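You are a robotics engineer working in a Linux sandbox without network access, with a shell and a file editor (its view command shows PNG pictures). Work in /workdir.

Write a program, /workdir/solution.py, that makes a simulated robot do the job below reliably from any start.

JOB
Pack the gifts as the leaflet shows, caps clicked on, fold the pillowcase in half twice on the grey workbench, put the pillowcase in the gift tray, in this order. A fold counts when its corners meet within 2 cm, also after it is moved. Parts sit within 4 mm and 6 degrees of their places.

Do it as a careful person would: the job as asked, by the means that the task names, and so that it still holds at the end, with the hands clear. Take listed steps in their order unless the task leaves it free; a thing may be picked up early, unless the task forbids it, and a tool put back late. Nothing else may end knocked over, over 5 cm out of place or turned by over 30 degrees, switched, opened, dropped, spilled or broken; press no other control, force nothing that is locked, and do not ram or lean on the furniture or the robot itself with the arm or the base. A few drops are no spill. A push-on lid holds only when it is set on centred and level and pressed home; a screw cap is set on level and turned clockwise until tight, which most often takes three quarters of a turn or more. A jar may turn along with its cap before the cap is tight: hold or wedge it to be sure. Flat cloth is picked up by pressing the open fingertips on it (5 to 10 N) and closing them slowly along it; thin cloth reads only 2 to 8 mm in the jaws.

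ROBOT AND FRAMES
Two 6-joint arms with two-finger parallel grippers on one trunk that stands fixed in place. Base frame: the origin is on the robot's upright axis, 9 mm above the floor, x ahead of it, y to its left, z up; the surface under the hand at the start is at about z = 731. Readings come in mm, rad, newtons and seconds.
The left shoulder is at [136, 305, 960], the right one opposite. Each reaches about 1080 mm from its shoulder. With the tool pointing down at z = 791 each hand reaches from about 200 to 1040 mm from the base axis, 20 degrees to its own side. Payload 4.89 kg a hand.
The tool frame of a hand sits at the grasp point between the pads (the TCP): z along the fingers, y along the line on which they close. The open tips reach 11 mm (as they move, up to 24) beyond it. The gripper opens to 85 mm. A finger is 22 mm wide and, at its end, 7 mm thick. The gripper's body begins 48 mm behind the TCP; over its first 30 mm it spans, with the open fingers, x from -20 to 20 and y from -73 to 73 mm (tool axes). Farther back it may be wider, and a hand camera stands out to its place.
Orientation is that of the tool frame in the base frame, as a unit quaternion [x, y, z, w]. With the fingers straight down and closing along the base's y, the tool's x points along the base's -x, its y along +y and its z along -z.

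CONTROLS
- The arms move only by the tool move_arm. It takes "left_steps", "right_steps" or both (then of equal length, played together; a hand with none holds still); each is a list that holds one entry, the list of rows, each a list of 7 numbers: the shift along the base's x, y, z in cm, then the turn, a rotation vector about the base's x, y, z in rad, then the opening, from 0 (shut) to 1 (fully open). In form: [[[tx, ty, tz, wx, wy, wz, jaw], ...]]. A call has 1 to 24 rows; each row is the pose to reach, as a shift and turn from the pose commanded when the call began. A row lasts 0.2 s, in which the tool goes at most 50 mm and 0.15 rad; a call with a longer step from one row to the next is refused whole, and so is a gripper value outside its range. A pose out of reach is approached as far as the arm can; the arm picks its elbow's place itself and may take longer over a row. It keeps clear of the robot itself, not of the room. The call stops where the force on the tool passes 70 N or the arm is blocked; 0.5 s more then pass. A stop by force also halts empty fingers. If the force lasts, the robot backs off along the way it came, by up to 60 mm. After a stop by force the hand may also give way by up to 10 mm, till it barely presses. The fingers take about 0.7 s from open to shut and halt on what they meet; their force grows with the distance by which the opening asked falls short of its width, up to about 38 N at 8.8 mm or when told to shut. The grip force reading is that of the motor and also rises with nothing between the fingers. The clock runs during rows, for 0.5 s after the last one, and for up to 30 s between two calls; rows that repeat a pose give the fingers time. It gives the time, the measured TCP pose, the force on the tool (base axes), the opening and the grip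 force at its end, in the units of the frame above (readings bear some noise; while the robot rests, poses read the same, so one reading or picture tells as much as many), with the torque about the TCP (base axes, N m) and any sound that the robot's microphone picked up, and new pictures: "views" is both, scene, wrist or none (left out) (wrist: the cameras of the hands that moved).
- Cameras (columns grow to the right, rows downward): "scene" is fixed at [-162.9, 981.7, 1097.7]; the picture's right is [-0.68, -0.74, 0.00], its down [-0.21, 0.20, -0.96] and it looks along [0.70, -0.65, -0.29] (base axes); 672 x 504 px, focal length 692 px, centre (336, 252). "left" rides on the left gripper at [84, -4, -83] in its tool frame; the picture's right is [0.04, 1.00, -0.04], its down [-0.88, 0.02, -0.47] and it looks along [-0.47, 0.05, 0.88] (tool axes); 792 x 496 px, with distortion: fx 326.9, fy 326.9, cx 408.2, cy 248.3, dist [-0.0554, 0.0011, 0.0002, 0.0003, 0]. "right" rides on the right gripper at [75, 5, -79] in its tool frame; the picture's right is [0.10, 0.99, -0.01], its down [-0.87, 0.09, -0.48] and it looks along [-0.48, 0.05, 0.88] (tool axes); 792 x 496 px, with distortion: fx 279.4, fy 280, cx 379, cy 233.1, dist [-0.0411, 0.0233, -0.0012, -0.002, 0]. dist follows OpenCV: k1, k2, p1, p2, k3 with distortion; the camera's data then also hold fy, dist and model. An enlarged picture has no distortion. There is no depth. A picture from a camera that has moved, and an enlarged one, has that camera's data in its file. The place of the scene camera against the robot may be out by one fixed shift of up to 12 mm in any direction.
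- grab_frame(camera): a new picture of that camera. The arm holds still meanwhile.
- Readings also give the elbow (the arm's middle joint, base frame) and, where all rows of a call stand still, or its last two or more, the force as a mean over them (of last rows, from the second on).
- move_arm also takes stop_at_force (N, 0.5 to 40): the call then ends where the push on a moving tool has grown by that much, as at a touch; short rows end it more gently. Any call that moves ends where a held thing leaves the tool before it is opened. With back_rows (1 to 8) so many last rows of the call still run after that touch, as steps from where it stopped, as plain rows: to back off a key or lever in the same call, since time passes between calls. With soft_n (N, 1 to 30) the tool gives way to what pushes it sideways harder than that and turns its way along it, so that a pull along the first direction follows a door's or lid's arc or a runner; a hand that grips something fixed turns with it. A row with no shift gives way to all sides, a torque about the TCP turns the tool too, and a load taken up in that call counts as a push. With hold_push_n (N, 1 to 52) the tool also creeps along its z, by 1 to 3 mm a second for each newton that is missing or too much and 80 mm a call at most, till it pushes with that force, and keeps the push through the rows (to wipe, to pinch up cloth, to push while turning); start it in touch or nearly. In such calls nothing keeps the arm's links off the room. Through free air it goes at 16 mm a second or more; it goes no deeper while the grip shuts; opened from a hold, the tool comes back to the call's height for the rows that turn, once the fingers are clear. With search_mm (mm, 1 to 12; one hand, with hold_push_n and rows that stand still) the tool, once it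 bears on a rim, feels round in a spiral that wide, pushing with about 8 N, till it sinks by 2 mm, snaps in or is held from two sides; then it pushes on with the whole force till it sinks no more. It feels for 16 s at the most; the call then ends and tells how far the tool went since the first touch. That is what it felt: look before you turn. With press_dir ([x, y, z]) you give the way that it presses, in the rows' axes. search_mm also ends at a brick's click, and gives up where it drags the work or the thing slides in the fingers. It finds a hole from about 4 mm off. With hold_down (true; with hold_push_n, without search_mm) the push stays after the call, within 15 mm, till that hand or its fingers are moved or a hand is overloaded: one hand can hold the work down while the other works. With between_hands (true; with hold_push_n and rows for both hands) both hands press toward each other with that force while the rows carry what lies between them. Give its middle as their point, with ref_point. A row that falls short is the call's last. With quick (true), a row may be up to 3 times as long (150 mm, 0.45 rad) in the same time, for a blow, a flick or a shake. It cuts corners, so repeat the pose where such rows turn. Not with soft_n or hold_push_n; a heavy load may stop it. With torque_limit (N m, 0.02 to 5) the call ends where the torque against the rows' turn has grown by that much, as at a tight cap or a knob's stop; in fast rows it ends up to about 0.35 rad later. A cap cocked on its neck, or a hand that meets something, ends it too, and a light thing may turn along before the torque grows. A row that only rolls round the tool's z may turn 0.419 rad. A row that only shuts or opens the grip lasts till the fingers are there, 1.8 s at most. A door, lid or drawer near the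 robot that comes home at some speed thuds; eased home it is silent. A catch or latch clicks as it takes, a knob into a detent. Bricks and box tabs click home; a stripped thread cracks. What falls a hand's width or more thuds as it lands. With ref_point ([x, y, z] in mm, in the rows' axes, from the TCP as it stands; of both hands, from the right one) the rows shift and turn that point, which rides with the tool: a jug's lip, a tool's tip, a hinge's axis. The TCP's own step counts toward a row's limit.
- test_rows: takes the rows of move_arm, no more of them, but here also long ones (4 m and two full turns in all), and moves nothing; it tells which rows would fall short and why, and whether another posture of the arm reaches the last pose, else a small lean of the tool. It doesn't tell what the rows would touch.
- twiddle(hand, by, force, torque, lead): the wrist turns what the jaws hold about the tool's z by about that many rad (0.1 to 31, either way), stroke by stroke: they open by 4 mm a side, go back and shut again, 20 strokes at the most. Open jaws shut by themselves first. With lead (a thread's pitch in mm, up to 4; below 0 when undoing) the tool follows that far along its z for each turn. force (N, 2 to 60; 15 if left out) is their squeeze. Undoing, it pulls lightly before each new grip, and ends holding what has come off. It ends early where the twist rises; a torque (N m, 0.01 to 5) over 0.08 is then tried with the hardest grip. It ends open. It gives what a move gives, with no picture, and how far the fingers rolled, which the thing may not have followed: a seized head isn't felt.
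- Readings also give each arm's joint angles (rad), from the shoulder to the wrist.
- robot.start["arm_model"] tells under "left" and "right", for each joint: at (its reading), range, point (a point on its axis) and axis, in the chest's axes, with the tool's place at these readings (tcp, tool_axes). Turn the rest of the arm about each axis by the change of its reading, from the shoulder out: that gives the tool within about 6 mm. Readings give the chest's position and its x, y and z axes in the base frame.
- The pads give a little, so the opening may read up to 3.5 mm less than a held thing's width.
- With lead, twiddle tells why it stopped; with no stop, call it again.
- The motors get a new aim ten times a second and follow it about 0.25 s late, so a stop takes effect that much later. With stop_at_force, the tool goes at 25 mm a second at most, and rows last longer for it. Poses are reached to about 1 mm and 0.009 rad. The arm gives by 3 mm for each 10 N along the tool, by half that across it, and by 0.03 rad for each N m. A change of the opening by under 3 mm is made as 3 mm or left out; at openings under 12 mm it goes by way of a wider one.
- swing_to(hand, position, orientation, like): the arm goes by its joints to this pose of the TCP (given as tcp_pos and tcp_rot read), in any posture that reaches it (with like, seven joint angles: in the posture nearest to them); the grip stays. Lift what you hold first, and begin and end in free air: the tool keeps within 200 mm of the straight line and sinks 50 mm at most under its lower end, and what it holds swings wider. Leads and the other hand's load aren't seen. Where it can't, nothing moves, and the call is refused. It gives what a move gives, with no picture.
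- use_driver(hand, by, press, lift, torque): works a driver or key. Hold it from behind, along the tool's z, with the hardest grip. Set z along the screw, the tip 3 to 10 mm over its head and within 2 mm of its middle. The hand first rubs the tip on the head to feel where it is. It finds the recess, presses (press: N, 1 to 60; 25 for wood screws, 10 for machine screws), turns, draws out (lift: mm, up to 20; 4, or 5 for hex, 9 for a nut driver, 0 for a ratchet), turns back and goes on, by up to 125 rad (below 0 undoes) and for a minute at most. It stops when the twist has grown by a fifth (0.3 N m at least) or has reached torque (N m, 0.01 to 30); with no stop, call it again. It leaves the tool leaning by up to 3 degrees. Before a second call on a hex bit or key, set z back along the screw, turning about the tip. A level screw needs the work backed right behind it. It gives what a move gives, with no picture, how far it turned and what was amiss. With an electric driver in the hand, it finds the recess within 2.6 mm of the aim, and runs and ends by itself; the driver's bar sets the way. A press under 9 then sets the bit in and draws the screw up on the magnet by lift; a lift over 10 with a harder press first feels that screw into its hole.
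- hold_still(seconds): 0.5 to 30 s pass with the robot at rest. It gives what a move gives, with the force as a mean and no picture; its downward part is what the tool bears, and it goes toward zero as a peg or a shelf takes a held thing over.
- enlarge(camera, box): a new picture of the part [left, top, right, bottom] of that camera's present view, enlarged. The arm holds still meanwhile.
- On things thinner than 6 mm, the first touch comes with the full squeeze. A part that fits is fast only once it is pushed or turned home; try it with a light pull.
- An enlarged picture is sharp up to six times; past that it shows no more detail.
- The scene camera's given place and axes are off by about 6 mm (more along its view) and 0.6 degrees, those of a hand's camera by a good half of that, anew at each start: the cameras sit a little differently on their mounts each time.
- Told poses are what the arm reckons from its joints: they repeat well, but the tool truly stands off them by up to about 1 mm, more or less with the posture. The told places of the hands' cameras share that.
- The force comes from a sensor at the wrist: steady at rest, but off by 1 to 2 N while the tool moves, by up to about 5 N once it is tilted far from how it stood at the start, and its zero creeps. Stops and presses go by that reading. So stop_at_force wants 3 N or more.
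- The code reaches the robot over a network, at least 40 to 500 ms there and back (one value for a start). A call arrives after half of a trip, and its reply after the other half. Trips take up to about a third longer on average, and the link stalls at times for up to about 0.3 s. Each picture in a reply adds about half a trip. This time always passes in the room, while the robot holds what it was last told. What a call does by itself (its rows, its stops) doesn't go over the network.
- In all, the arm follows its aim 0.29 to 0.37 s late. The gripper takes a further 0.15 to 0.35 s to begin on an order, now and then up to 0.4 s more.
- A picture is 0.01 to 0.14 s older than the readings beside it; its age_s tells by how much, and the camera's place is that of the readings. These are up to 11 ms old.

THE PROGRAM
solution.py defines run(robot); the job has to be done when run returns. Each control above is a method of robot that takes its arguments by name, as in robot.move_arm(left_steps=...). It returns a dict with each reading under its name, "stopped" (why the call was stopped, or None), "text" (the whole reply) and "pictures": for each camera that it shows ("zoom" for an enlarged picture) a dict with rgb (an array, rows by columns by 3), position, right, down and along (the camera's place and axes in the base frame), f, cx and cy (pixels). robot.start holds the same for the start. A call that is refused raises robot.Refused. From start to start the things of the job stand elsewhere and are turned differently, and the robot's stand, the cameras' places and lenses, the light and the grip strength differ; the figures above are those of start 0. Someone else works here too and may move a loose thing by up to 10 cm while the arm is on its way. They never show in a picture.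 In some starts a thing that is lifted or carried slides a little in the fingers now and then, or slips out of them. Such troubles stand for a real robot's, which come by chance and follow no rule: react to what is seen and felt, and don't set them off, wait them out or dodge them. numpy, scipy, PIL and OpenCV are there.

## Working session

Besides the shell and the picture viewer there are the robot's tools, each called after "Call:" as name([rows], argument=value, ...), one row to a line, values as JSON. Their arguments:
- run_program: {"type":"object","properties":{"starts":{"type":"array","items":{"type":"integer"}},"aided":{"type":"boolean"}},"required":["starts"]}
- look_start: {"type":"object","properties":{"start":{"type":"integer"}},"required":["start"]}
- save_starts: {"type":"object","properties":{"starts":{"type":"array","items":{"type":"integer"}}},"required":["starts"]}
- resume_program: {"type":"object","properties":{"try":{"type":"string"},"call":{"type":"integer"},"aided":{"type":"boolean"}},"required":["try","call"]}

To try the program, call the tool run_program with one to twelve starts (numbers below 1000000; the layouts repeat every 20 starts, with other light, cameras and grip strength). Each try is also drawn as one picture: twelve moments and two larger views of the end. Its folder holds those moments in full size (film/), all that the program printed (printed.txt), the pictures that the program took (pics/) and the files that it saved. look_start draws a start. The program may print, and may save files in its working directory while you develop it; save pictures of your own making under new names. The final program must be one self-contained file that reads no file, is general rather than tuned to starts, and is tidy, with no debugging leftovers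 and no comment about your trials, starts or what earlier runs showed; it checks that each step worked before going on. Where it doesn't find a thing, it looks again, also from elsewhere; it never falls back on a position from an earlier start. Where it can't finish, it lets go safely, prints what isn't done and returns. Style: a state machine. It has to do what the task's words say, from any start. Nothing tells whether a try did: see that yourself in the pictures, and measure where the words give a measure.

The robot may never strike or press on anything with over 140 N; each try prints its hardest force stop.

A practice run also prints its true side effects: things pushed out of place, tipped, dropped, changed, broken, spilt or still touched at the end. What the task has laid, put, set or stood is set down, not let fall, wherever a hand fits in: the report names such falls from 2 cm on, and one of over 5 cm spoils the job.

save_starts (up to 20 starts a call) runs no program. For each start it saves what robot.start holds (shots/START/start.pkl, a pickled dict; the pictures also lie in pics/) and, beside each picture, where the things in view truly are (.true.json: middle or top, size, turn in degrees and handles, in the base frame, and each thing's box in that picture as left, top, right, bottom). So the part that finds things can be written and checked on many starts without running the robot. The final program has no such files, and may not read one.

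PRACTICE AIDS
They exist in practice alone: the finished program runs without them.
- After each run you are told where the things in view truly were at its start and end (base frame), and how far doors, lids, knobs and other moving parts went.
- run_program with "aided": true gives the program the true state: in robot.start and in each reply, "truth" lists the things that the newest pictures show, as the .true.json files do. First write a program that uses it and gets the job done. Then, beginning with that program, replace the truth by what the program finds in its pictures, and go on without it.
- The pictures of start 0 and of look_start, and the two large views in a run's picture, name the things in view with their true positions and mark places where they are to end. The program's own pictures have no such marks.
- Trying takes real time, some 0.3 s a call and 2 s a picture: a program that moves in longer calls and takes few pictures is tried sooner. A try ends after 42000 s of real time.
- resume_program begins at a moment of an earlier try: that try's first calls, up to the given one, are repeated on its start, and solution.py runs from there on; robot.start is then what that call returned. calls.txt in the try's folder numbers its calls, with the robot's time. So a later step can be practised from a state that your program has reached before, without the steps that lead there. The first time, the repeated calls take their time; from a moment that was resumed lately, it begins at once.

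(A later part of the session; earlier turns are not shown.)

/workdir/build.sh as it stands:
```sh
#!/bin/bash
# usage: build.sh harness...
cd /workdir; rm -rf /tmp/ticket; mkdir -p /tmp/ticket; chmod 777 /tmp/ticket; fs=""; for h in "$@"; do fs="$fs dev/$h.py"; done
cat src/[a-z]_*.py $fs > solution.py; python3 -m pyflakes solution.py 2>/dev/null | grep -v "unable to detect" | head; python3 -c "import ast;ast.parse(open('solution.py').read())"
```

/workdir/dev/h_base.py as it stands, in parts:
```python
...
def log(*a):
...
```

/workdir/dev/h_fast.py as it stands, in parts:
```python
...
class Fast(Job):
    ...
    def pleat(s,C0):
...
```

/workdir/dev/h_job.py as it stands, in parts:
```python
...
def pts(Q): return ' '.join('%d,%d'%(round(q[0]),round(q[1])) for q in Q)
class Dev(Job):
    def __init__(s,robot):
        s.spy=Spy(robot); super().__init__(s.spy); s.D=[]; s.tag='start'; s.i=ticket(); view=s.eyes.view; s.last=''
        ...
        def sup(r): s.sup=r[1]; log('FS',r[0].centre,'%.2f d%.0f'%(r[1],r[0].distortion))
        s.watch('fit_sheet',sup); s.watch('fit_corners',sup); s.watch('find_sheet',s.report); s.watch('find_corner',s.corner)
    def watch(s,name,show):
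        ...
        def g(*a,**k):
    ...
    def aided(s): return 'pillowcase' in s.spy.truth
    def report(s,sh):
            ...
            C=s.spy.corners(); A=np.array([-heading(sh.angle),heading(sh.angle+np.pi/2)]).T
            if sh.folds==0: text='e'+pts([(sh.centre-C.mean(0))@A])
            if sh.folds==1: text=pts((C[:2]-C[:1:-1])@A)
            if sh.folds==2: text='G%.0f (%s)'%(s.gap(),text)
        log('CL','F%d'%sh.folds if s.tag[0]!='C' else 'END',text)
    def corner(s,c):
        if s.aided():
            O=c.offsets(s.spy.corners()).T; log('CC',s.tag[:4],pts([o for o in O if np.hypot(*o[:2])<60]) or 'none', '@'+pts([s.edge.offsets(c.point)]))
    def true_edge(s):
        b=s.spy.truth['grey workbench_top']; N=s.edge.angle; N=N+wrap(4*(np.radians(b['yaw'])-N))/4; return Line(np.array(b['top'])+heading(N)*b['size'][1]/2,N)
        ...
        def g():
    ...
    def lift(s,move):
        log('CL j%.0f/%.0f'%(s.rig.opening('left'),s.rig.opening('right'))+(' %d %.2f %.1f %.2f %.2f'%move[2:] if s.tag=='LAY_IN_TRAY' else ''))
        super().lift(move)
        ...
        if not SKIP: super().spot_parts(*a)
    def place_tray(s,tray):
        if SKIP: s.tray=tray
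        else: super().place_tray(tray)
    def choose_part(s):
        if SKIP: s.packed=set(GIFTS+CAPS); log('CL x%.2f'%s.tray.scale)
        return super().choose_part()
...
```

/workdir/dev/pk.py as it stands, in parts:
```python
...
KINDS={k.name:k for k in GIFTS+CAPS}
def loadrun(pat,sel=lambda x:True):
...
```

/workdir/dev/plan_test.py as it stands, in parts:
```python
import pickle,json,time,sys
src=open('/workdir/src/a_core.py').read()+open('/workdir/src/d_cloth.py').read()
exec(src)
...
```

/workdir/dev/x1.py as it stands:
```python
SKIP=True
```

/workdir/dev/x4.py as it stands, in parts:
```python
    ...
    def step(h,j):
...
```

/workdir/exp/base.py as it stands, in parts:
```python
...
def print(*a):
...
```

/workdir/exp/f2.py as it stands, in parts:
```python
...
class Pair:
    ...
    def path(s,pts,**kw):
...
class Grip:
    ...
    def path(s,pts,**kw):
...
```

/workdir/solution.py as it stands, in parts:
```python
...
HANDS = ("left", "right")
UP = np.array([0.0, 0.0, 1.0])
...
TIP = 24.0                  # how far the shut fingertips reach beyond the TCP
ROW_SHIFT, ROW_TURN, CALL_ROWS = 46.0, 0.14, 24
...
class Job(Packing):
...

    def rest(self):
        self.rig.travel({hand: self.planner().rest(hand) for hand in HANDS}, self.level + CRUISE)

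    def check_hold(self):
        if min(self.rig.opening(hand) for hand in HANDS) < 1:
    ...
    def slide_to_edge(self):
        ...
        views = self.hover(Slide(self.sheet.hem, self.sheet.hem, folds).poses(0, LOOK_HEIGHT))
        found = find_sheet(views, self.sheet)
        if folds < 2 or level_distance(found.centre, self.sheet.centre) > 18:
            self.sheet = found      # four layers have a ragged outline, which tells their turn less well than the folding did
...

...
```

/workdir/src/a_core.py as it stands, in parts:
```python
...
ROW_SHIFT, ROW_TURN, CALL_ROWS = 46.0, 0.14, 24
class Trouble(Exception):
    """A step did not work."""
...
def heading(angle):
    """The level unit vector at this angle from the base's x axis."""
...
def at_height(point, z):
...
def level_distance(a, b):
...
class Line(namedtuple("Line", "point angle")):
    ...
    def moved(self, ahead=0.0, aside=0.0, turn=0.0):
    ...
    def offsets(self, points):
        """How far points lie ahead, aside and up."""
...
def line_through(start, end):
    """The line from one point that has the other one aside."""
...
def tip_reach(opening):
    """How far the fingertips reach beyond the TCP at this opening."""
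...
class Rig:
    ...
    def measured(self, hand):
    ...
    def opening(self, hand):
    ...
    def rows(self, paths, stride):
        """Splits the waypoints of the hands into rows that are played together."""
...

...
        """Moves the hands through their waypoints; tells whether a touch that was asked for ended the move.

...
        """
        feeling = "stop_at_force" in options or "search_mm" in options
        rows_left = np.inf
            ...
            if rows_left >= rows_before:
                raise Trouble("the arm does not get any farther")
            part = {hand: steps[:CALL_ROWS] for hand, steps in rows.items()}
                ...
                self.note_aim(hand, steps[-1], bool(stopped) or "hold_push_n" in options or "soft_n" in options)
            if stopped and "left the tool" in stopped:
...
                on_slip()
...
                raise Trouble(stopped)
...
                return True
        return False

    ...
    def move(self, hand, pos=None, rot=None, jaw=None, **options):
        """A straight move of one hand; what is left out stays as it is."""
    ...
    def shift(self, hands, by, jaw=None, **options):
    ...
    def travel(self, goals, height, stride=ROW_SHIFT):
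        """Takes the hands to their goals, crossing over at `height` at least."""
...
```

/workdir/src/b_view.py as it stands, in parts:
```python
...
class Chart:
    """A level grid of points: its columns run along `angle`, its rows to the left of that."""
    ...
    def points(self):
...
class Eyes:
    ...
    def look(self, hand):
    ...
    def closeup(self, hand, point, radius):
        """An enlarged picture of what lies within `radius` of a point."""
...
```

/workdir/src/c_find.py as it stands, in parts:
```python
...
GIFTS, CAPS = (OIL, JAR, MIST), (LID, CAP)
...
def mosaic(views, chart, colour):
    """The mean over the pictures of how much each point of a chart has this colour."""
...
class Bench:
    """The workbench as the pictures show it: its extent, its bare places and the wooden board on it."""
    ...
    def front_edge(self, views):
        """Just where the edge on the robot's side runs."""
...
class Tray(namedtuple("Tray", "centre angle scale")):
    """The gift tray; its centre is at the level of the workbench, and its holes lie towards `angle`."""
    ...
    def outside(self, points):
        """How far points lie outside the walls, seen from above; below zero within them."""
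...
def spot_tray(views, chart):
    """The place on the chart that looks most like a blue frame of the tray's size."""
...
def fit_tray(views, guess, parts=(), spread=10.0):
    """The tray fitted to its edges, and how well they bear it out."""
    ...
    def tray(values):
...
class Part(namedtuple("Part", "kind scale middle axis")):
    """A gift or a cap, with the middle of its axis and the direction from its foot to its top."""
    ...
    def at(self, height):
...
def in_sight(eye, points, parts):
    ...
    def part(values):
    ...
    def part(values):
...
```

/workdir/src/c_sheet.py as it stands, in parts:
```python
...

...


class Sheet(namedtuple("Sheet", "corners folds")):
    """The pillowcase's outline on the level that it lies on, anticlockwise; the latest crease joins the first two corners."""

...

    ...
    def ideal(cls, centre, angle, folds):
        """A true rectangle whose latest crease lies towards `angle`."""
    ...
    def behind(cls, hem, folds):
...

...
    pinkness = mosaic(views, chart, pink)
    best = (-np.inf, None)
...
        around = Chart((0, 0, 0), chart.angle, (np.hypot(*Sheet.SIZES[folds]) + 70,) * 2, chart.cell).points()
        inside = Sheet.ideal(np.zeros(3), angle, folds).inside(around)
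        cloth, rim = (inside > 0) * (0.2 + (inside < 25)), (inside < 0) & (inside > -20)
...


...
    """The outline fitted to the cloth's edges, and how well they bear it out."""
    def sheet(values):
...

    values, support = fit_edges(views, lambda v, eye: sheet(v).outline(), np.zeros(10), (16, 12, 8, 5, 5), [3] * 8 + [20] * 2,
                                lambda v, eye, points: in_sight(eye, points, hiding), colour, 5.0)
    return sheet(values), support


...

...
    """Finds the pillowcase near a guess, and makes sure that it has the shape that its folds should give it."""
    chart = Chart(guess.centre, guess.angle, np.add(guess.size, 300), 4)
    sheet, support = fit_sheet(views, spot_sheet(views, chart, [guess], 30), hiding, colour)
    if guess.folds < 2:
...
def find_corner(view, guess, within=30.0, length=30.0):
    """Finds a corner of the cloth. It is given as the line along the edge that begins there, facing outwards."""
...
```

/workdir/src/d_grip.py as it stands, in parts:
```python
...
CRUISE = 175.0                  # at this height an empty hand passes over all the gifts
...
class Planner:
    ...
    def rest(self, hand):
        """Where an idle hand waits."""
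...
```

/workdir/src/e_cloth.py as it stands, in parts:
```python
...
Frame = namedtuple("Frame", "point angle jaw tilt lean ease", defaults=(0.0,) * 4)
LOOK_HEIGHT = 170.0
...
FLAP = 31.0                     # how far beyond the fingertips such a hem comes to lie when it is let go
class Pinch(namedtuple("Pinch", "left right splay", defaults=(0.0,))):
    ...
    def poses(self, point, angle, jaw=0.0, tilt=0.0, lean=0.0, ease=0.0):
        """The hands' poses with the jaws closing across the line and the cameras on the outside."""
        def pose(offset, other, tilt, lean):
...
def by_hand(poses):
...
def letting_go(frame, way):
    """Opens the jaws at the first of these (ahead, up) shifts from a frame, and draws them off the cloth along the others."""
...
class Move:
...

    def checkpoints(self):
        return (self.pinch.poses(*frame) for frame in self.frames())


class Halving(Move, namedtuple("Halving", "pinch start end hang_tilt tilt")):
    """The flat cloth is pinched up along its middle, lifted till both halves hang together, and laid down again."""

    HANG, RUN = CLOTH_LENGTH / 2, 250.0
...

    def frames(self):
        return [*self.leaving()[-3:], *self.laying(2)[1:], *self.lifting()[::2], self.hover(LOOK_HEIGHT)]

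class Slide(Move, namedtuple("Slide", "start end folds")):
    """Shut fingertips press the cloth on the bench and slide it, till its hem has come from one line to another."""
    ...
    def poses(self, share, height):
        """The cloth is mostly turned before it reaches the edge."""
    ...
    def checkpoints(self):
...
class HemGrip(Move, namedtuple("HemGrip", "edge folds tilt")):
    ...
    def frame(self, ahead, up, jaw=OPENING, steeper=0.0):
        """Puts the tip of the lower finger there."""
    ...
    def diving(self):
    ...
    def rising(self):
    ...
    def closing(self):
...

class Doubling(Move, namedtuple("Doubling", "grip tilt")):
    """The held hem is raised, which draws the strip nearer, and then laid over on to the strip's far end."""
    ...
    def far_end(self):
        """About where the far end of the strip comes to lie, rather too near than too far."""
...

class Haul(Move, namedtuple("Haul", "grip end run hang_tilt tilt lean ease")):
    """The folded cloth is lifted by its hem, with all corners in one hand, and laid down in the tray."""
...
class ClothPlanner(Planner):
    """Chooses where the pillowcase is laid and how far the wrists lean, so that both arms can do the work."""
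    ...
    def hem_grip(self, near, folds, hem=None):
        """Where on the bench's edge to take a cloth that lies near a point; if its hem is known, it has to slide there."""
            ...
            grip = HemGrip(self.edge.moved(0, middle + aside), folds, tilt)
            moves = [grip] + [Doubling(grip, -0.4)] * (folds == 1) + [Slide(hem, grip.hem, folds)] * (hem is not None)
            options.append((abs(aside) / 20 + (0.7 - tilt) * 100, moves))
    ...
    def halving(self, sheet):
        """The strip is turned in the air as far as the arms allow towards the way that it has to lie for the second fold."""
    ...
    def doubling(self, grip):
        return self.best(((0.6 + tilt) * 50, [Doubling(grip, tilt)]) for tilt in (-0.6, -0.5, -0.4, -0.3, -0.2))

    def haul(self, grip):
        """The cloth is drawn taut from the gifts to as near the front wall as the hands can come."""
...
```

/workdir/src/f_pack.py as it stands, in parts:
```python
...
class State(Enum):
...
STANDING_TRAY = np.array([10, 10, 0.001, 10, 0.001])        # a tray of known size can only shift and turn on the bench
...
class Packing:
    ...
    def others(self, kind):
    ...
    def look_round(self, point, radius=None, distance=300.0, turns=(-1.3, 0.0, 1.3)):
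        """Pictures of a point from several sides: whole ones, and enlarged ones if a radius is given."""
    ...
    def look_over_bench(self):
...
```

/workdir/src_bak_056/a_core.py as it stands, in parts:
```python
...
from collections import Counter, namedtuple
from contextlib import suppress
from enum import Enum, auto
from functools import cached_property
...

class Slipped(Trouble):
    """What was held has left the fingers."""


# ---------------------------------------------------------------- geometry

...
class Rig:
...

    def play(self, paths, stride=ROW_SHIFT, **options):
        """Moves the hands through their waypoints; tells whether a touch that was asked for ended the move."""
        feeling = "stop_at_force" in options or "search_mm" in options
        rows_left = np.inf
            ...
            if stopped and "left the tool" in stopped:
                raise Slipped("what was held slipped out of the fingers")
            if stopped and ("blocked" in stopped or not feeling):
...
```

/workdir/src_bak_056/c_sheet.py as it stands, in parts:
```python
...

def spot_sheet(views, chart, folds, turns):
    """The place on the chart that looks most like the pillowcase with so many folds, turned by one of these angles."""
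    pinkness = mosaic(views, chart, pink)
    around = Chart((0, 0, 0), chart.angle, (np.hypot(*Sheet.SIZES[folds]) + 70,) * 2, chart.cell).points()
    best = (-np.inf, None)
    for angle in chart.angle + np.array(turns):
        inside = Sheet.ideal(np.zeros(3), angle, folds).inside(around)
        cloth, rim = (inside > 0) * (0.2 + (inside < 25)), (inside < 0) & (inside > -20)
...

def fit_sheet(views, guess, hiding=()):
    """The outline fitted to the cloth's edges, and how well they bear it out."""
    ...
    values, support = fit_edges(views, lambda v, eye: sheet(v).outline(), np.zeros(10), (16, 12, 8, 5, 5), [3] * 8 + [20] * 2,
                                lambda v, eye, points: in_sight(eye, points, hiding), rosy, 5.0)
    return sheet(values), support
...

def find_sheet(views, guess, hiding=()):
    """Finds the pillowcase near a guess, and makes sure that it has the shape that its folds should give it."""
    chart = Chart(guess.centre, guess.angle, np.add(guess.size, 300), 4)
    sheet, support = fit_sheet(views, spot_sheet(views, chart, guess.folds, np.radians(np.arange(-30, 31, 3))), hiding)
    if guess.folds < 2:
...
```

View /workdir/v/a.jpg

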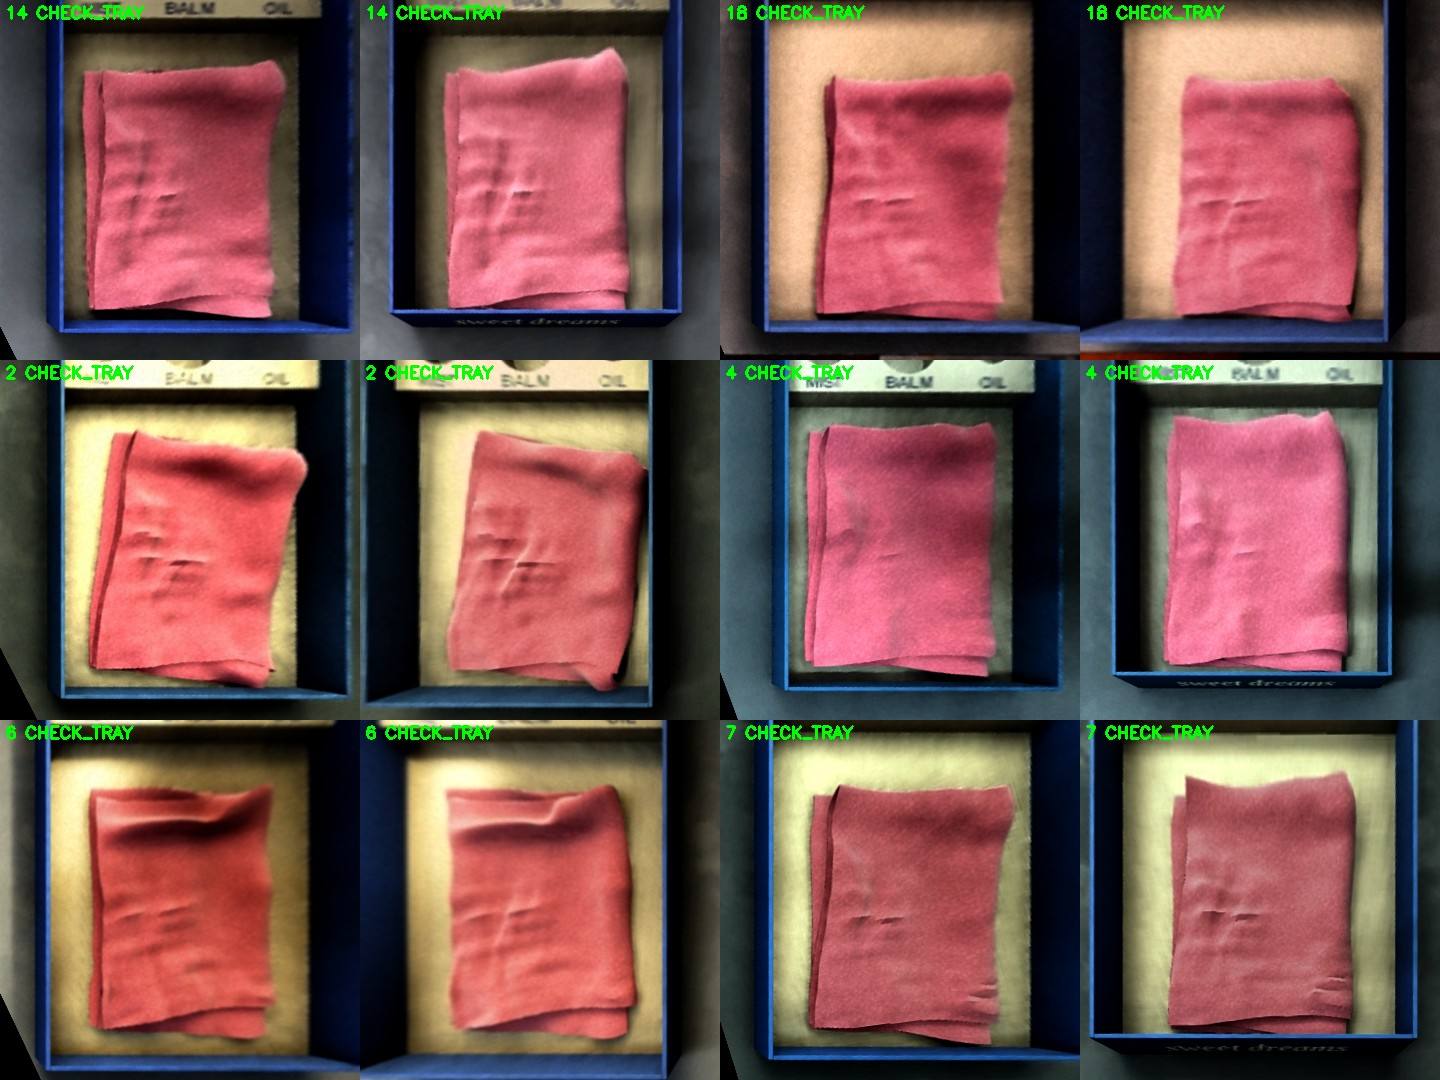

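```bash
cd /workdir; cp -r src src_bak_056; python3 - <<'E'
p='src/a_core.py'; s=open(p).read()
s=s.replace("from contextlib import suppress\n","")
s=s.replace('''    def play(self, paths, stride=ROW_SHIFT, **options):
        """Moves the hands through their waypoints; tells whether a touch that was asked for ended the move."""
''','''    def play(self, paths, stride=ROW_SHIFT, on_slip=None, **options):
        """Moves the hands through their waypoints; tells whether a touch that was asked for ended the move.

        A slip ends the move, unless `on_slip` is given and finds nothing amiss.
        """
''')
s=s.replace('''            if stopped and "left the tool" in stopped:
                raise Slipped("what was held slipped out of the fingers")
            if stopped and ("blocked" in stopped or not feeling):
                raise Trouble(stopped)
            if stopped:
                return True
''','''            if stopped and "left the tool" in stopped:
                if on_slip is None:
                    raise Trouble("what was held slipped out of the fingers")
                on_slip()
                reached = np.argmin(sum(np.linalg.norm([step.pos - self.aim[hand].pos for step in steps], axis=1) for hand, steps in part.items()))
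                paths = {hand: steps[reached + 1:] for hand, steps in rows.items()}
            elif stopped and ("blocked" in stopped or not feeling):
                raise Trouble(stopped)
            elif stopped:
                return True
''')
s=s.replace('''class Slipped(Trouble):
    """What was held has left the fingers."""


''','')
open(p,'w').write(s)
p='src/f_pack.py'; s=open(p).read(); s=s.replace("raise Slipped(","raise Trouble("); open(p,'w').write(s)

p='src/c_sheet.py'; s=open(p).read()
s=s.replace('''class Sheet(''','''def magenta(r, g, b):
    return 0.55 * r + 0.45 * b - g


class Sheet(''')
s=s.replace('''def spot_sheet(views, chart, folds, turns):
    """The place on the chart that looks most like the pillowcase with so many folds, turned by one of these angles."""
    pinkness = mosaic(views, chart, pink)
    around = Chart((0, 0, 0), chart.angle, (np.hypot(*Sheet.SIZES[folds]) + 70,) * 2, chart.cell).points()
    best = (-np.inf, None)
    for angle in chart.angle + np.array(turns):
        inside''','''def spot_sheet(views, chart, shapes, turn):
    """The place on the chart that looks most like one of these sheets, shifted at will and turned by up to so many degrees."""
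    pinkness = mosaic(views, chart, pink)
    best = (-np.inf, None)
    for shape, degrees in itertools.product(shapes, range(-turn, turn + 1, 3)):
        folds, angle = shape.folds, shape.angle + np.radians(degrees)
        around = Chart((0, 0, 0), chart.angle, (np.hypot(*Sheet.SIZES[folds]) + 70,) * 2, chart.cell).points()
        inside''')
s=s.replace("def fit_sheet(views, guess, hiding=()):","def fit_sheet(views, guess, hiding=(), colour=rosy):").replace("in_sight(eye, points, hiding), rosy, 5.0)","in_sight(eye, points, hiding), colour, 5.0)")
s=s.replace("def find_sheet(views, guess, hiding=()):","def find_sheet(views, guess, hiding=(), colour=rosy):").replace("spot_sheet(views, chart, guess.folds, np.radians(np.arange(-30, 31, 3))), hiding)","spot_sheet(views, chart, [guess], 30), hiding, colour)")
open(p,'w').write(s)
E
cat > dev/t18.py <<'E'
import sys; sys.path.insert(0,'dev')
from pk import *
for run in sys.argv[1:]:
  for f in sorted(glob.glob(f'runs/{run}_start*/pack.pkl')):
    d,V=loadrun(f.split('/')[1],lambda x:x['tag'] in('CHECK_TRAY','LAY_IN_TRAY')); W=[v for v in V if v.x['tag'][0]=='L'][:2]; V=[v for v in V if v.x['tag'][0]=='C'][:3]
    if not V: continue
    x=V[0].x; tray=Tray(*x['tray']); g=Sheet(*x['sheet']); parts=[Part(KINDS[k],tray.scale,*p) for k,p in x['parts'].items()]; out=[]
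    for col in (rosy,mauve,magenta):
        sh,sup=fit_sheet(V,spot_sheet(V,Chart(g.centre,g.angle,np.add(g.size,300),4),[g],30),[tray,*parts],col); out.append('s%.2f d%2.0f %3.0fx%3.0f o%3.0f'%(sup,sh.distortion,*sh.size,tray.outside(sh.corners).max()))
    t1,s1=fit_tray(W,tray,parts,STANDING_TRAY); t2,s2=fit_tray(W,spot_tray(W,Chart(tray.centre,0,(700,700),4))._replace(scale=tray.scale),parts,STANDING_TRAY)
    mv=[]
    for a in range(4):
        tg=tray._replace(centre=tray.centre+heading(tray.angle+a*np.pi/2)*50); t3,s3=fit_tray(W,tg,parts,STANDING_TRAY); mv.append('%.2f/%.0f'%(s3,level_distance(t3.centre,tg.centre)))
    print(f.split('/')[1],' | '.join(out),'|| %.2f spot %.2f/%.0f'%(s1,s2,level_distance(t2.centre,tray.centre)),*mv)
E
python3 dev/t18.py 054 055 056
```

```text
054_start9 s0.72 d 7 151x203 o-10 | s0.71 d 8 151x203 o-10 | s0.72 d 7 152x203 o -9 || 0.31 spot 0.31/4 0.09/8 0.22/14 0.11/6 0.16/6
055_start0 s0.79 d15 145x190 o-25 | s0.76 d15 145x191 o-25 | s0.80 d14 146x191 o-25 || 0.48 spot 0.48/2 0.08/2 0.32/23 0.14/3 0.29/20
055_start12 s0.70 d18 160x193 o-11 | s0.61 d17 159x193 o-13 | s0.80 d12 141x193 o-17 || 0.46 spot 0.46/1 0.09/7 0.36/17 0.16/1 0.23/6
055_start2 s0.71 d17 170x236 o -3 | s0.73 d18 170x236 o -3 | s0.76 d17 140x187 o -1 || 0.64 spot 0.64/1 0.09/9 0.43/10 0.14/9 0.49/23
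055_start4 s0.70 d23 165x223 o  1 | s0.73 d23 164x222 o -1 | s0.72 d12 146x190 o-18 || 0.51 spot 0.51/2 0.09/4 0.38/24 0.22/6 0.24/5
056_start14 s0.84 d 8 148x204 o -6 | s0.83 d 8 148x203 o -6 | s0.82 d 8 149x205 o -4 || 0.62 spot 0.62/1 0.08/5 0.34/1 0.16/3 0.47/23
056_start18 s0.69 d19 159x199 o -3 | s0.66 d15 157x199 o -4 | s0.76 d10 150x199 o -3 || 0.45 spot 0.44/1 0.07/8 0.29/17 0.15/3 0.25/6
056_start2 s0.78 d29 189x226 o -4 | s0.80 d29 188x227 o -4 | s0.85 d 9 147x197 o -4 || 0.55 spot 0.56/1 0.10/3 0.39/26 0.15/5 0.42/22
056_start4 s0.73 d13 159x203 o -7 | s0.73 d 8 158x216 o -7 | s0.77 d 8 150x202 o -6 || 0.49 spot 0.50/1 0.10/1 0.27/12 0.22/10 0.18/16
056_start6 s0.77 d11 152x203 o-17 | s0.71 d11 152x203 o-17 | s0.81 d11 143x202 o-18 || 0.49 spot 0.48/2 0.10/15 0.35/21 0.17/4 0.26/15
056_start7 s0.53 d22 190x210 o -5 | s0.55 d22 190x208 o -6 | s0.77 d 5 150x203 o-14 || 0.33 spot 0.33/4 0.12/28 0.23/13 0.10/4 0.17/8
```

```bash
cd /workdir; python3 - <<'E'
p='src/e_cloth.py'; s=open(p).read()
s=s.replace('''    def checkpoints(self):
        return (self.pinch.poses(*frame) for frame in self.frames())
''','''    def checkpoints(self):
        return (self.pinch.poses(*frame) for frame in self.frames())

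    def way_out(self):
        """How the cloth is left on the bench if the move has to be broken off."""
        return [self.laying()[-1], *self.leaving()]
''')
s=s.replace('''    def frames(self):
        return [self.closing()[-1], *self.diving()[::2]''','''    def way_out(self):
        return [self.frame(12, 4), *self.diving()[1::-1]]

    def frames(self):
        return [self.closing()[-1], *self.diving()[::2]''')
a=s.index("class Doubling("); b=s.index("class Haul(")
s=s[:a]+'''class Doubling(Move, namedtuple("Doubling", "grip tilt far_end")):
    """The held hem is raised, which draws the strip nearer, and then laid over on to the strip's far end."""

    @classmethod
    def planned(cls, grip, tilt):
        """Till it has been seen, the far end is taken to lie rather too near than too far."""
        return cls(grip, tilt, grip.edge.moved(-204, -5))

    @property
    def pinch(self):
        return self.grip.pinch

    @property
    def outcome(self):
        return Sheet.behind(self.far_end.moved(turn=-np.pi / 2), 2)

    def lifting(self):
        """The way down is no steeper than the cloth can trail, or it would be laid too long."""
        edge, tilt, goal = self.grip.edge, self.grip.tilt, self.far_end.moved(FLAP)
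        way = [(edge.at(0, 0, 40), 0), (edge.at(-5, 0, 130), 0.15), (goal.at(95, 0, 130), 0.45), (goal.at(62, 0, 95), 0.7),
               (goal.at(31, 0, 55), 0.9), (goal.at(12, 0, 31), 1), (goal.at(0, 0, 21), 1)]
        return [Frame(point, edge.angle, 0.0, tilt + (self.tilt - tilt) * share) for point, share in way]

    def over(self, height):
        return Frame(self.far_end.at(FLAP, 0, height), self.far_end.angle, 0.0, self.tilt)

    def laying(self):
        return [self.over(height) for height in (18, 15, 12)]

    def leaving(self):
        return letting_go(self.over(19), [(0, 0), (-8, 2), (-16, 5), (-25, 9), (0, 56)])

    def frames(self):
        return [*self._replace(far_end=self.far_end.moved(-20)).leaving()[-2:], *self.lifting()[2:5]]


'''+s[b:]
s=s.replace('''    def frames(self):
        return [*self.laying(1)[1::2]''','''    def way_out(self):
        back = Haul(self.grip, self.grip.edge.moved(-60), self.HANG, 0.5, 0.3, 0.0, 0.0)
        return [back.lifting()[-1], *back.laying(), *back.leaving()]

    def frames(self):
        return [*self.laying(1)[1::2]''')
s=s.replace("[Doubling(grip, -0.4)]","[Doubling.planned(grip, -0.4)]").replace("[Doubling(grip, tilt)]","[Doubling.planned(grip, tilt)]")
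open(p,'w').write(s)
E
cat > src/g_job.py <<'E'


class Job(Packing):
    """The states that fold the pillowcase and lay it in the tray, and the loop that runs all states."""

    MOST_VISITS = 12            # to one state, for one thing

    def __init__(self, robot):
        super().__init__(robot)
        self.edge = None            # the bench's front edge
        self.sheet = None           # the pillowcase as it was last seen or laid
        self.grip = None            # where and how its hem is to be taken
        self.move = None            # the move for which it is in the fingers
        self.intended = None        # the shape that the latest move was to give it

    def cloth_planner(self):
        return ClothPlanner(self.rig, self.bench, self.tray, self.others(None), self.edge)

    def hover(self, poses):
        """Takes both hands to these poses and gives their pictures, the left one first."""
        self.rig.travel(poses, min(pose.pos[2] for pose in poses.values()))
        return [self.eyes.look(hand) for hand in HANDS]

    def holding(self):
        return [hand for hand in HANDS if self.rig.aim[hand].jaw == 0 and self.rig.opening(hand) > 1]

    def check_hold(self):
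        if len(self.holding()) < 2:
            raise Trouble("the pillowcase is not in both hands")

    def follow(self, frames, **options):
        """Plays frames of the present move. Layers that slide over each other are felt as a slip, so the jaws have the last word."""
        self.rig.play(self.move.pinch.paths(frames), on_slip=self.check_hold, **options)

    def lift(self, move):
        """Lifts the held cloth and takes it to where the laying begins."""
        self.move, self.intended = move, move.outcome
        self.follow(move.lifting(), stride=22)
        self.check_hold()

    def lay(self):
        """Lays the hanging cloth down and lets go of it."""
        move = self.move
        self.follow(move.laying()[:-3], stride=25)
        self.follow(move.laying()[-3:], stride=8, stop_at_force=9)
        self.follow(move.leaving())
        self.sheet, self.move = move.outcome, None

    def find_cloth(self):
        """Looks over the whole bench for its edge and for the pillowcase, and goes on according to the folds."""
        views = self.look_over_bench()
        self.bench = Bench(views, self.bench.chart)
        self.edge = self.bench.front_edge(views)
        flat = [Sheet.ideal(self.edge.point, angle, 0) for angle in np.radians([-45, 45])]
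        self.sheet, _ = fit_sheet(views, spot_sheet(views, self.bench.chart, filter(None, [*flat, self.sheet, self.intended]), 45))
        self.rest()
        if self.tray.outside(self.sheet.centre) < 0:
            return State.CHECK_TRAY
        return State.SLIDE_TO_EDGE if self.sheet.folds else State.FOLD_ONCE

    def gather(self, move, opening=48.0):
        """Presses the open fingertips on the cloth and closes them along it; tells whether both hands have a pleat."""
        rig = self.rig
        rig.play(move.pinch.paths([move.hover(height + tip_reach(opening) - TIP, opening) for height in (60, 60, 12)]), stride=25)
        rig.play({hand: [rig.aim[hand]] * 5 + [rig.aim[hand]._replace(jaw=0.0)] for hand in HANDS}, hold_push_n=8)
        rig.shift(HANDS, UP * 7)
        if len(self.holding()) == 2:
            return True
        rig.shift(HANDS, UP * 5, opening)
        return False

    def fold_once(self):
        """Measures the cloth from above, makes sure from close by that it is still there, and halves it."""
        planner = self.cloth_planner()
        move = planner.halving(self.sheet)
        self.sheet = find_sheet(self.hover(move.pinch.poses(*move.hover(LOOK_HEIGHT + 35))), self.sheet)
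        move = planner.halving(self.sheet)
        seen, support = fit_sheet(self.hover(move.pinch.poses(*move.hover(80))), self.sheet)
        if support < 0.3 or level_distance(seen.centre, self.sheet.centre) > 15:
            raise Trouble("the pillowcase has been moved")
        if not any(self.gather(move._replace(start=move.start.moved(shift))) for shift in (0.0, -1.5, 1.5)):
            raise Trouble("the fingers do not raise a pleat")
        self.lift(move)
        self.lay()
        return State.SLIDE_TO_EDGE

    def slide_to_edge(self):
        """Checks the latest fold, and slides the cloth till its hem hangs over the bench's edge."""
        rig, folds = self.rig, self.sheet.folds
        views = self.hover(Slide(self.sheet.hem, self.sheet.hem, folds).poses(0, LOOK_HEIGHT))
        found = find_sheet(views, self.sheet)
        if folds < 2 or level_distance(found.centre, self.sheet.centre) > 18:
            self.sheet = found      # four layers have a ragged outline, which tells their turn less well than the folding did
        hem = find_corner(views[0], self.sheet.hem)
        self.grip = self.cloth_planner().hem_grip(self.sheet.centre, folds, hem)
        rig.play(by_hand([Slide(hem, hem, folds).poses(0, height) for height in (LOOK_HEIGHT, 55)]))
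        slide = Slide(find_corner(self.eyes.look("left"), hem), self.grip.hem, folds)
        if level_distance(slide.start.point, hem.point) > 12:
            raise Trouble("the pillowcase has been moved")
        rig.play(by_hand([slide.poses(0, height) for height in (45, 10)]), stride=12)
        rig.play({hand: [rig.aim[hand]] * 8 for hand in HANDS}, hold_push_n=3.5)
        paths = by_hand([slide.poses(share, 0) for share in np.linspace(0, 1, CALL_ROWS)])
        rig.play({hand: [step._replace(pos=at_height(step.pos, rig.aim[hand].pos[2])) for step in paths[hand]] for hand in HANDS}, hold_push_n=3.5)
        self.sheet, self.intended = slide.bed, None
        rig.shift(HANDS, UP * 70, stride=25)
        return State.TAKE_HEM

    def take_hem(self):
        """Makes sure that the hem hangs over the edge as far as it should, and takes it by its faces."""
        rig, grip = self.rig, self.grip
        rig.travel(grip.pinch.poses(*grip.diving()[0]), self.level + 90)
        ahead, aside, _ = grip.hem.offsets(find_corner(self.eyes.look("left"), grip.hem).point)
        if max(abs(ahead), abs(aside)) > 9:
            raise Trouble("the hem does not hang over the edge as it should")
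        self.move = grip
        self.follow(grip.diving()[1:], stride=10)
        if any(np.linalg.norm(rig.measured(hand).pos - pose.pos) > 5 for hand, pose in grip.pinch.poses(*grip.diving()[-1]).items()):
            raise Trouble("the fingers do not get under the hem")
        self.follow(grip.rising(), stride=5)
        self.follow(grip.closing())
        self.check_hold()
        return State.FOLD_TWICE if grip.folds == 1 else State.LAY_IN_TRAY

    def see_far_end(self, guess):
        """The far end of the strip under the hands, from its loose corners to its crease."""
        corners = guess.moved(turn=-np.pi / 2), guess.moved(0, Sheet.SIZES[1][0], np.pi)
        left, right = (find_corner(self.eyes.closeup(hand, corner.point, 60), corner).point for hand, corner in zip(HANDS, corners))
        return line_through(left, right)

    def fold_twice(self):
        """Lays the held end of the strip on the other one, which may creep away a little as the crease rolls along."""
        self.lift(self.cloth_planner().doubling(self.grip))
        for _ in range(4):
            before = self.move.far_end
            self.move = self.move._replace(far_end=self.see_far_end(before))
            self.follow([self.move.over(21)], stride=6)
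            if level_distance(self.move.far_end.point, before.point) < 3:
                break
        self.lay()
        return State.SLIDE_TO_EDGE

    def lay_in_tray(self):
        """Carries the cloth over the tray, makes sure that this still stands there, and lays the cloth in."""
        self.lift(self.cloth_planner().haul(self.grip))
        views = [self.eyes.look(hand) for hand in HANDS]
        guesses = self.tray, spot_tray(views, Chart(self.tray.centre, 0, (700, 700), 4))._replace(scale=self.tray.scale)
        tray, support = max((fit_tray(views, guess, self.others(None), STANDING_TRAY) for guess in guesses), key=lambda fit: fit[1])
        if support < 0.18 or level_distance(tray.centre, self.tray.centre) > 10:
            self.tray_in_doubt = True
            raise Trouble("the tray is not where it was")
        self.lay()
        return State.CHECK_TRAY

    def check_tray(self):
        """Sees whether the pillowcase lies folded within the walls of the tray."""
        views, _ = self.look_round(self.sheet.centre, distance=330)
        self.sheet = find_sheet(views or self.look_over_bench(), self.sheet, [self.tray, *self.others(None)], magenta)
        if self.sheet.folds < 2 or self.tray.outside(self.sheet.corners).max() > 12:
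            raise Trouble("the pillowcase does not lie folded within the tray's walls")
        return State.WITHDRAW

    def let_go(self):
        """Breaks off a move with the cloth; whatever is held is set down before the jaws open."""
        rig, move, self.move = self.rig, self.move, None
        if move and (move is self.grip or self.holding()):
            rig.play(move.pinch.paths(move.way_out()), stride=12, on_slip=self.holding, stop_at_force=12)
        elif hands := self.holding():
            rig.shift(hands, UP * (self.level + TIP - min(rig.aim[hand].pos[2] for hand in hands)), stride=4, stop_at_force=5)
        if hands := self.holding():
            rig.shift(hands, UP * 2, max(map(rig.opening, hands)) + 20)

    def recover_cloth(self):
        self.let_go()
        self.rest()
        return State.FIND_TRAY if self.tray_in_doubt else State.FIND_CLOTH

    def give_up(self):
        undone = [f"pack the {kind.name}" for kind in GIFTS + CAPS if kind not in self.packed]
        undone += ["fold the pillowcase in half", "fold it in half again", "lay it neatly in the gift tray"][self.folds_checked:]
        print("Not done: " + "; ".join(undone) + ".")
        self.let_go()
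        return State.WITHDRAW

    def withdraw(self):
        if self.tray:
            self.rest()
        return State.END

    def work(self):
        state, visits = State.SURVEY, Counter()
        while state is not State.END:
            visits[state, self.kind] += 1
            if visits[state, self.kind] > self.MOST_VISITS:
                state = State.GIVE_UP
            try:
                state = getattr(self, state.name.lower())()
            except Trouble as trouble:
                print(f"{state.name}: {trouble}")
                recovery = State.RECOVER_CLOTH if len(self.packed) == len(GIFTS + CAPS) else State.RECOVER_PART
                state = {State.GIVE_UP: State.WITHDRAW, State.WITHDRAW: State.END}.get(state, recovery)


def run(robot):
    Job(robot).work()
E
python3 - <<'E'
p='/workdir/src/g_job.py'; s=open(p).read()
s=s.replace('''was to give it
''','''was to give it
        self.folds_checked = 0
''')
s=s.replace('''        found = find_sheet(views, self.sheet)
''','''        found, self.folds_checked = find_sheet(views, self.sheet), folds
''')
s=s.replace('''    def holding(self):''','''    def rest(self):
        self.rig.travel({hand: self.planner().rest(hand) for hand in HANDS}, self.level + CRUISE)

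    def holding(self):''')
open(p,'w').write(s)
p='/workdir/dev/h_job.py'; s=open(p).read()
s=s.replace("if s.tag=='LAY_IN_TRAY' else ''))","if s.tag=='LAY_IN_TRAY' else ' %.1f'%move.tilt if s.tag=='FOLD_TWICE' else ''))")
s=s.replace("""    def corner(s,c):
        if s.aided():
            O=c.offsets(s.spy.corners()).T; log('CC',s.tag[:4],""","""    def corner(s,c):
        if s.fe<.55: log('CL weak corner',s.tag[:4],'%.2f'%s.fe)
        if s.aided():
            O=c.offsets(s.spy.corners()).T; log('CC',s.tag[:4],'%.2f'%s.fe,""")
s=s.replace("s.watch('find_corner',s.corner)","s.watch('find_corner',s.corner); s.watch('fit_edges',lambda r:setattr(s,'fe',r[1]))")
s=s.replace("""            if sh.folds==0: text='e'+pts([(sh.centre-C.mean(0))@A])
            if sh.folds==1: text=pts((C[:2]-C[:1:-1])@A)""","""            if sh.folds==0: text='e'+pts([(sh.centre-C.mean(0))@A])+' '+text[:5]
            if sh.folds==1: text=pts((C[:2]-C[:1:-1])@A)+' '+text[:9]""")
s=s.replace("""    def place_tray(s,tray):
        if SKIP: s.tray=tray
        else: super().place_tray(tray)
""","")
s=s.replace("if SKIP: s.packed=set(GIFTS+CAPS); log(","if SKIP: s.packed=set(GIFTS+CAPS); s.place_tray(s.tray)\n        if s.kind is None or len(s.packed)==5: log(").replace("if s.kind is None or len(s.packed)==5","if len(s.packed)==5")
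open(p,'w').write(s)
E
./build.sh h_base h_job; tail -22 dev/h_job.py
```

```text
            try: new=f()
            except Trouble as e: log('TR TROUBLE',e); s.kind or log('CL TROUBLE',st.name,str(e)[:60]); raise
            if st is State.TAKE_PART and s.transfer: log('TR   plan %.1f'%s.transfer.score,s.transfer.hand,s.transfer.target.middle)
            if st is State.CHECK_PART: log('TR   ->',new.name,s.err(s.parts[s.kind]),len(s.clicked))
            return new
        return g
    def lift(s,move):
        log('CL j%.0f/%.0f'%(s.rig.opening('left'),s.rig.opening('right'))+(' %d %.2f %.1f %.2f %.2f'%move[2:] if s.tag=='LAY_IN_TRAY' else ' %.1f'%move.tilt if s.tag=='FOLD_TWICE' else ''))
        super().lift(move)
    def spot_parts(s,*a):
        if not SKIP: super().spot_parts(*a)
    def choose_part(s):
        if SKIP: s.packed=set(GIFTS+CAPS); s.place_tray(s.tray)
        if len(s.packed)==5: log('CL x%.2f'%s.tray.scale)
        return super().choose_part()
def run(robot):
    s=Dev(robot)
    try: s.work()
    except Exception: log('TR EXC',traceback.format_exc()); log('CL EXC',traceback.format_exc()[-200:].replace('\n',' '))
    finally:
        import resource; log('RSS',resource.getrusage(0).ru_maxrss//1024,'cpu',time.process_time())
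        pickle.dump(dict(D=s.D,truth=s.spy.truth,cams={h:(c.mount,c.cast) for h,c in s.eyes.cameras.items()}),open('pack.pkl','wb'))
```

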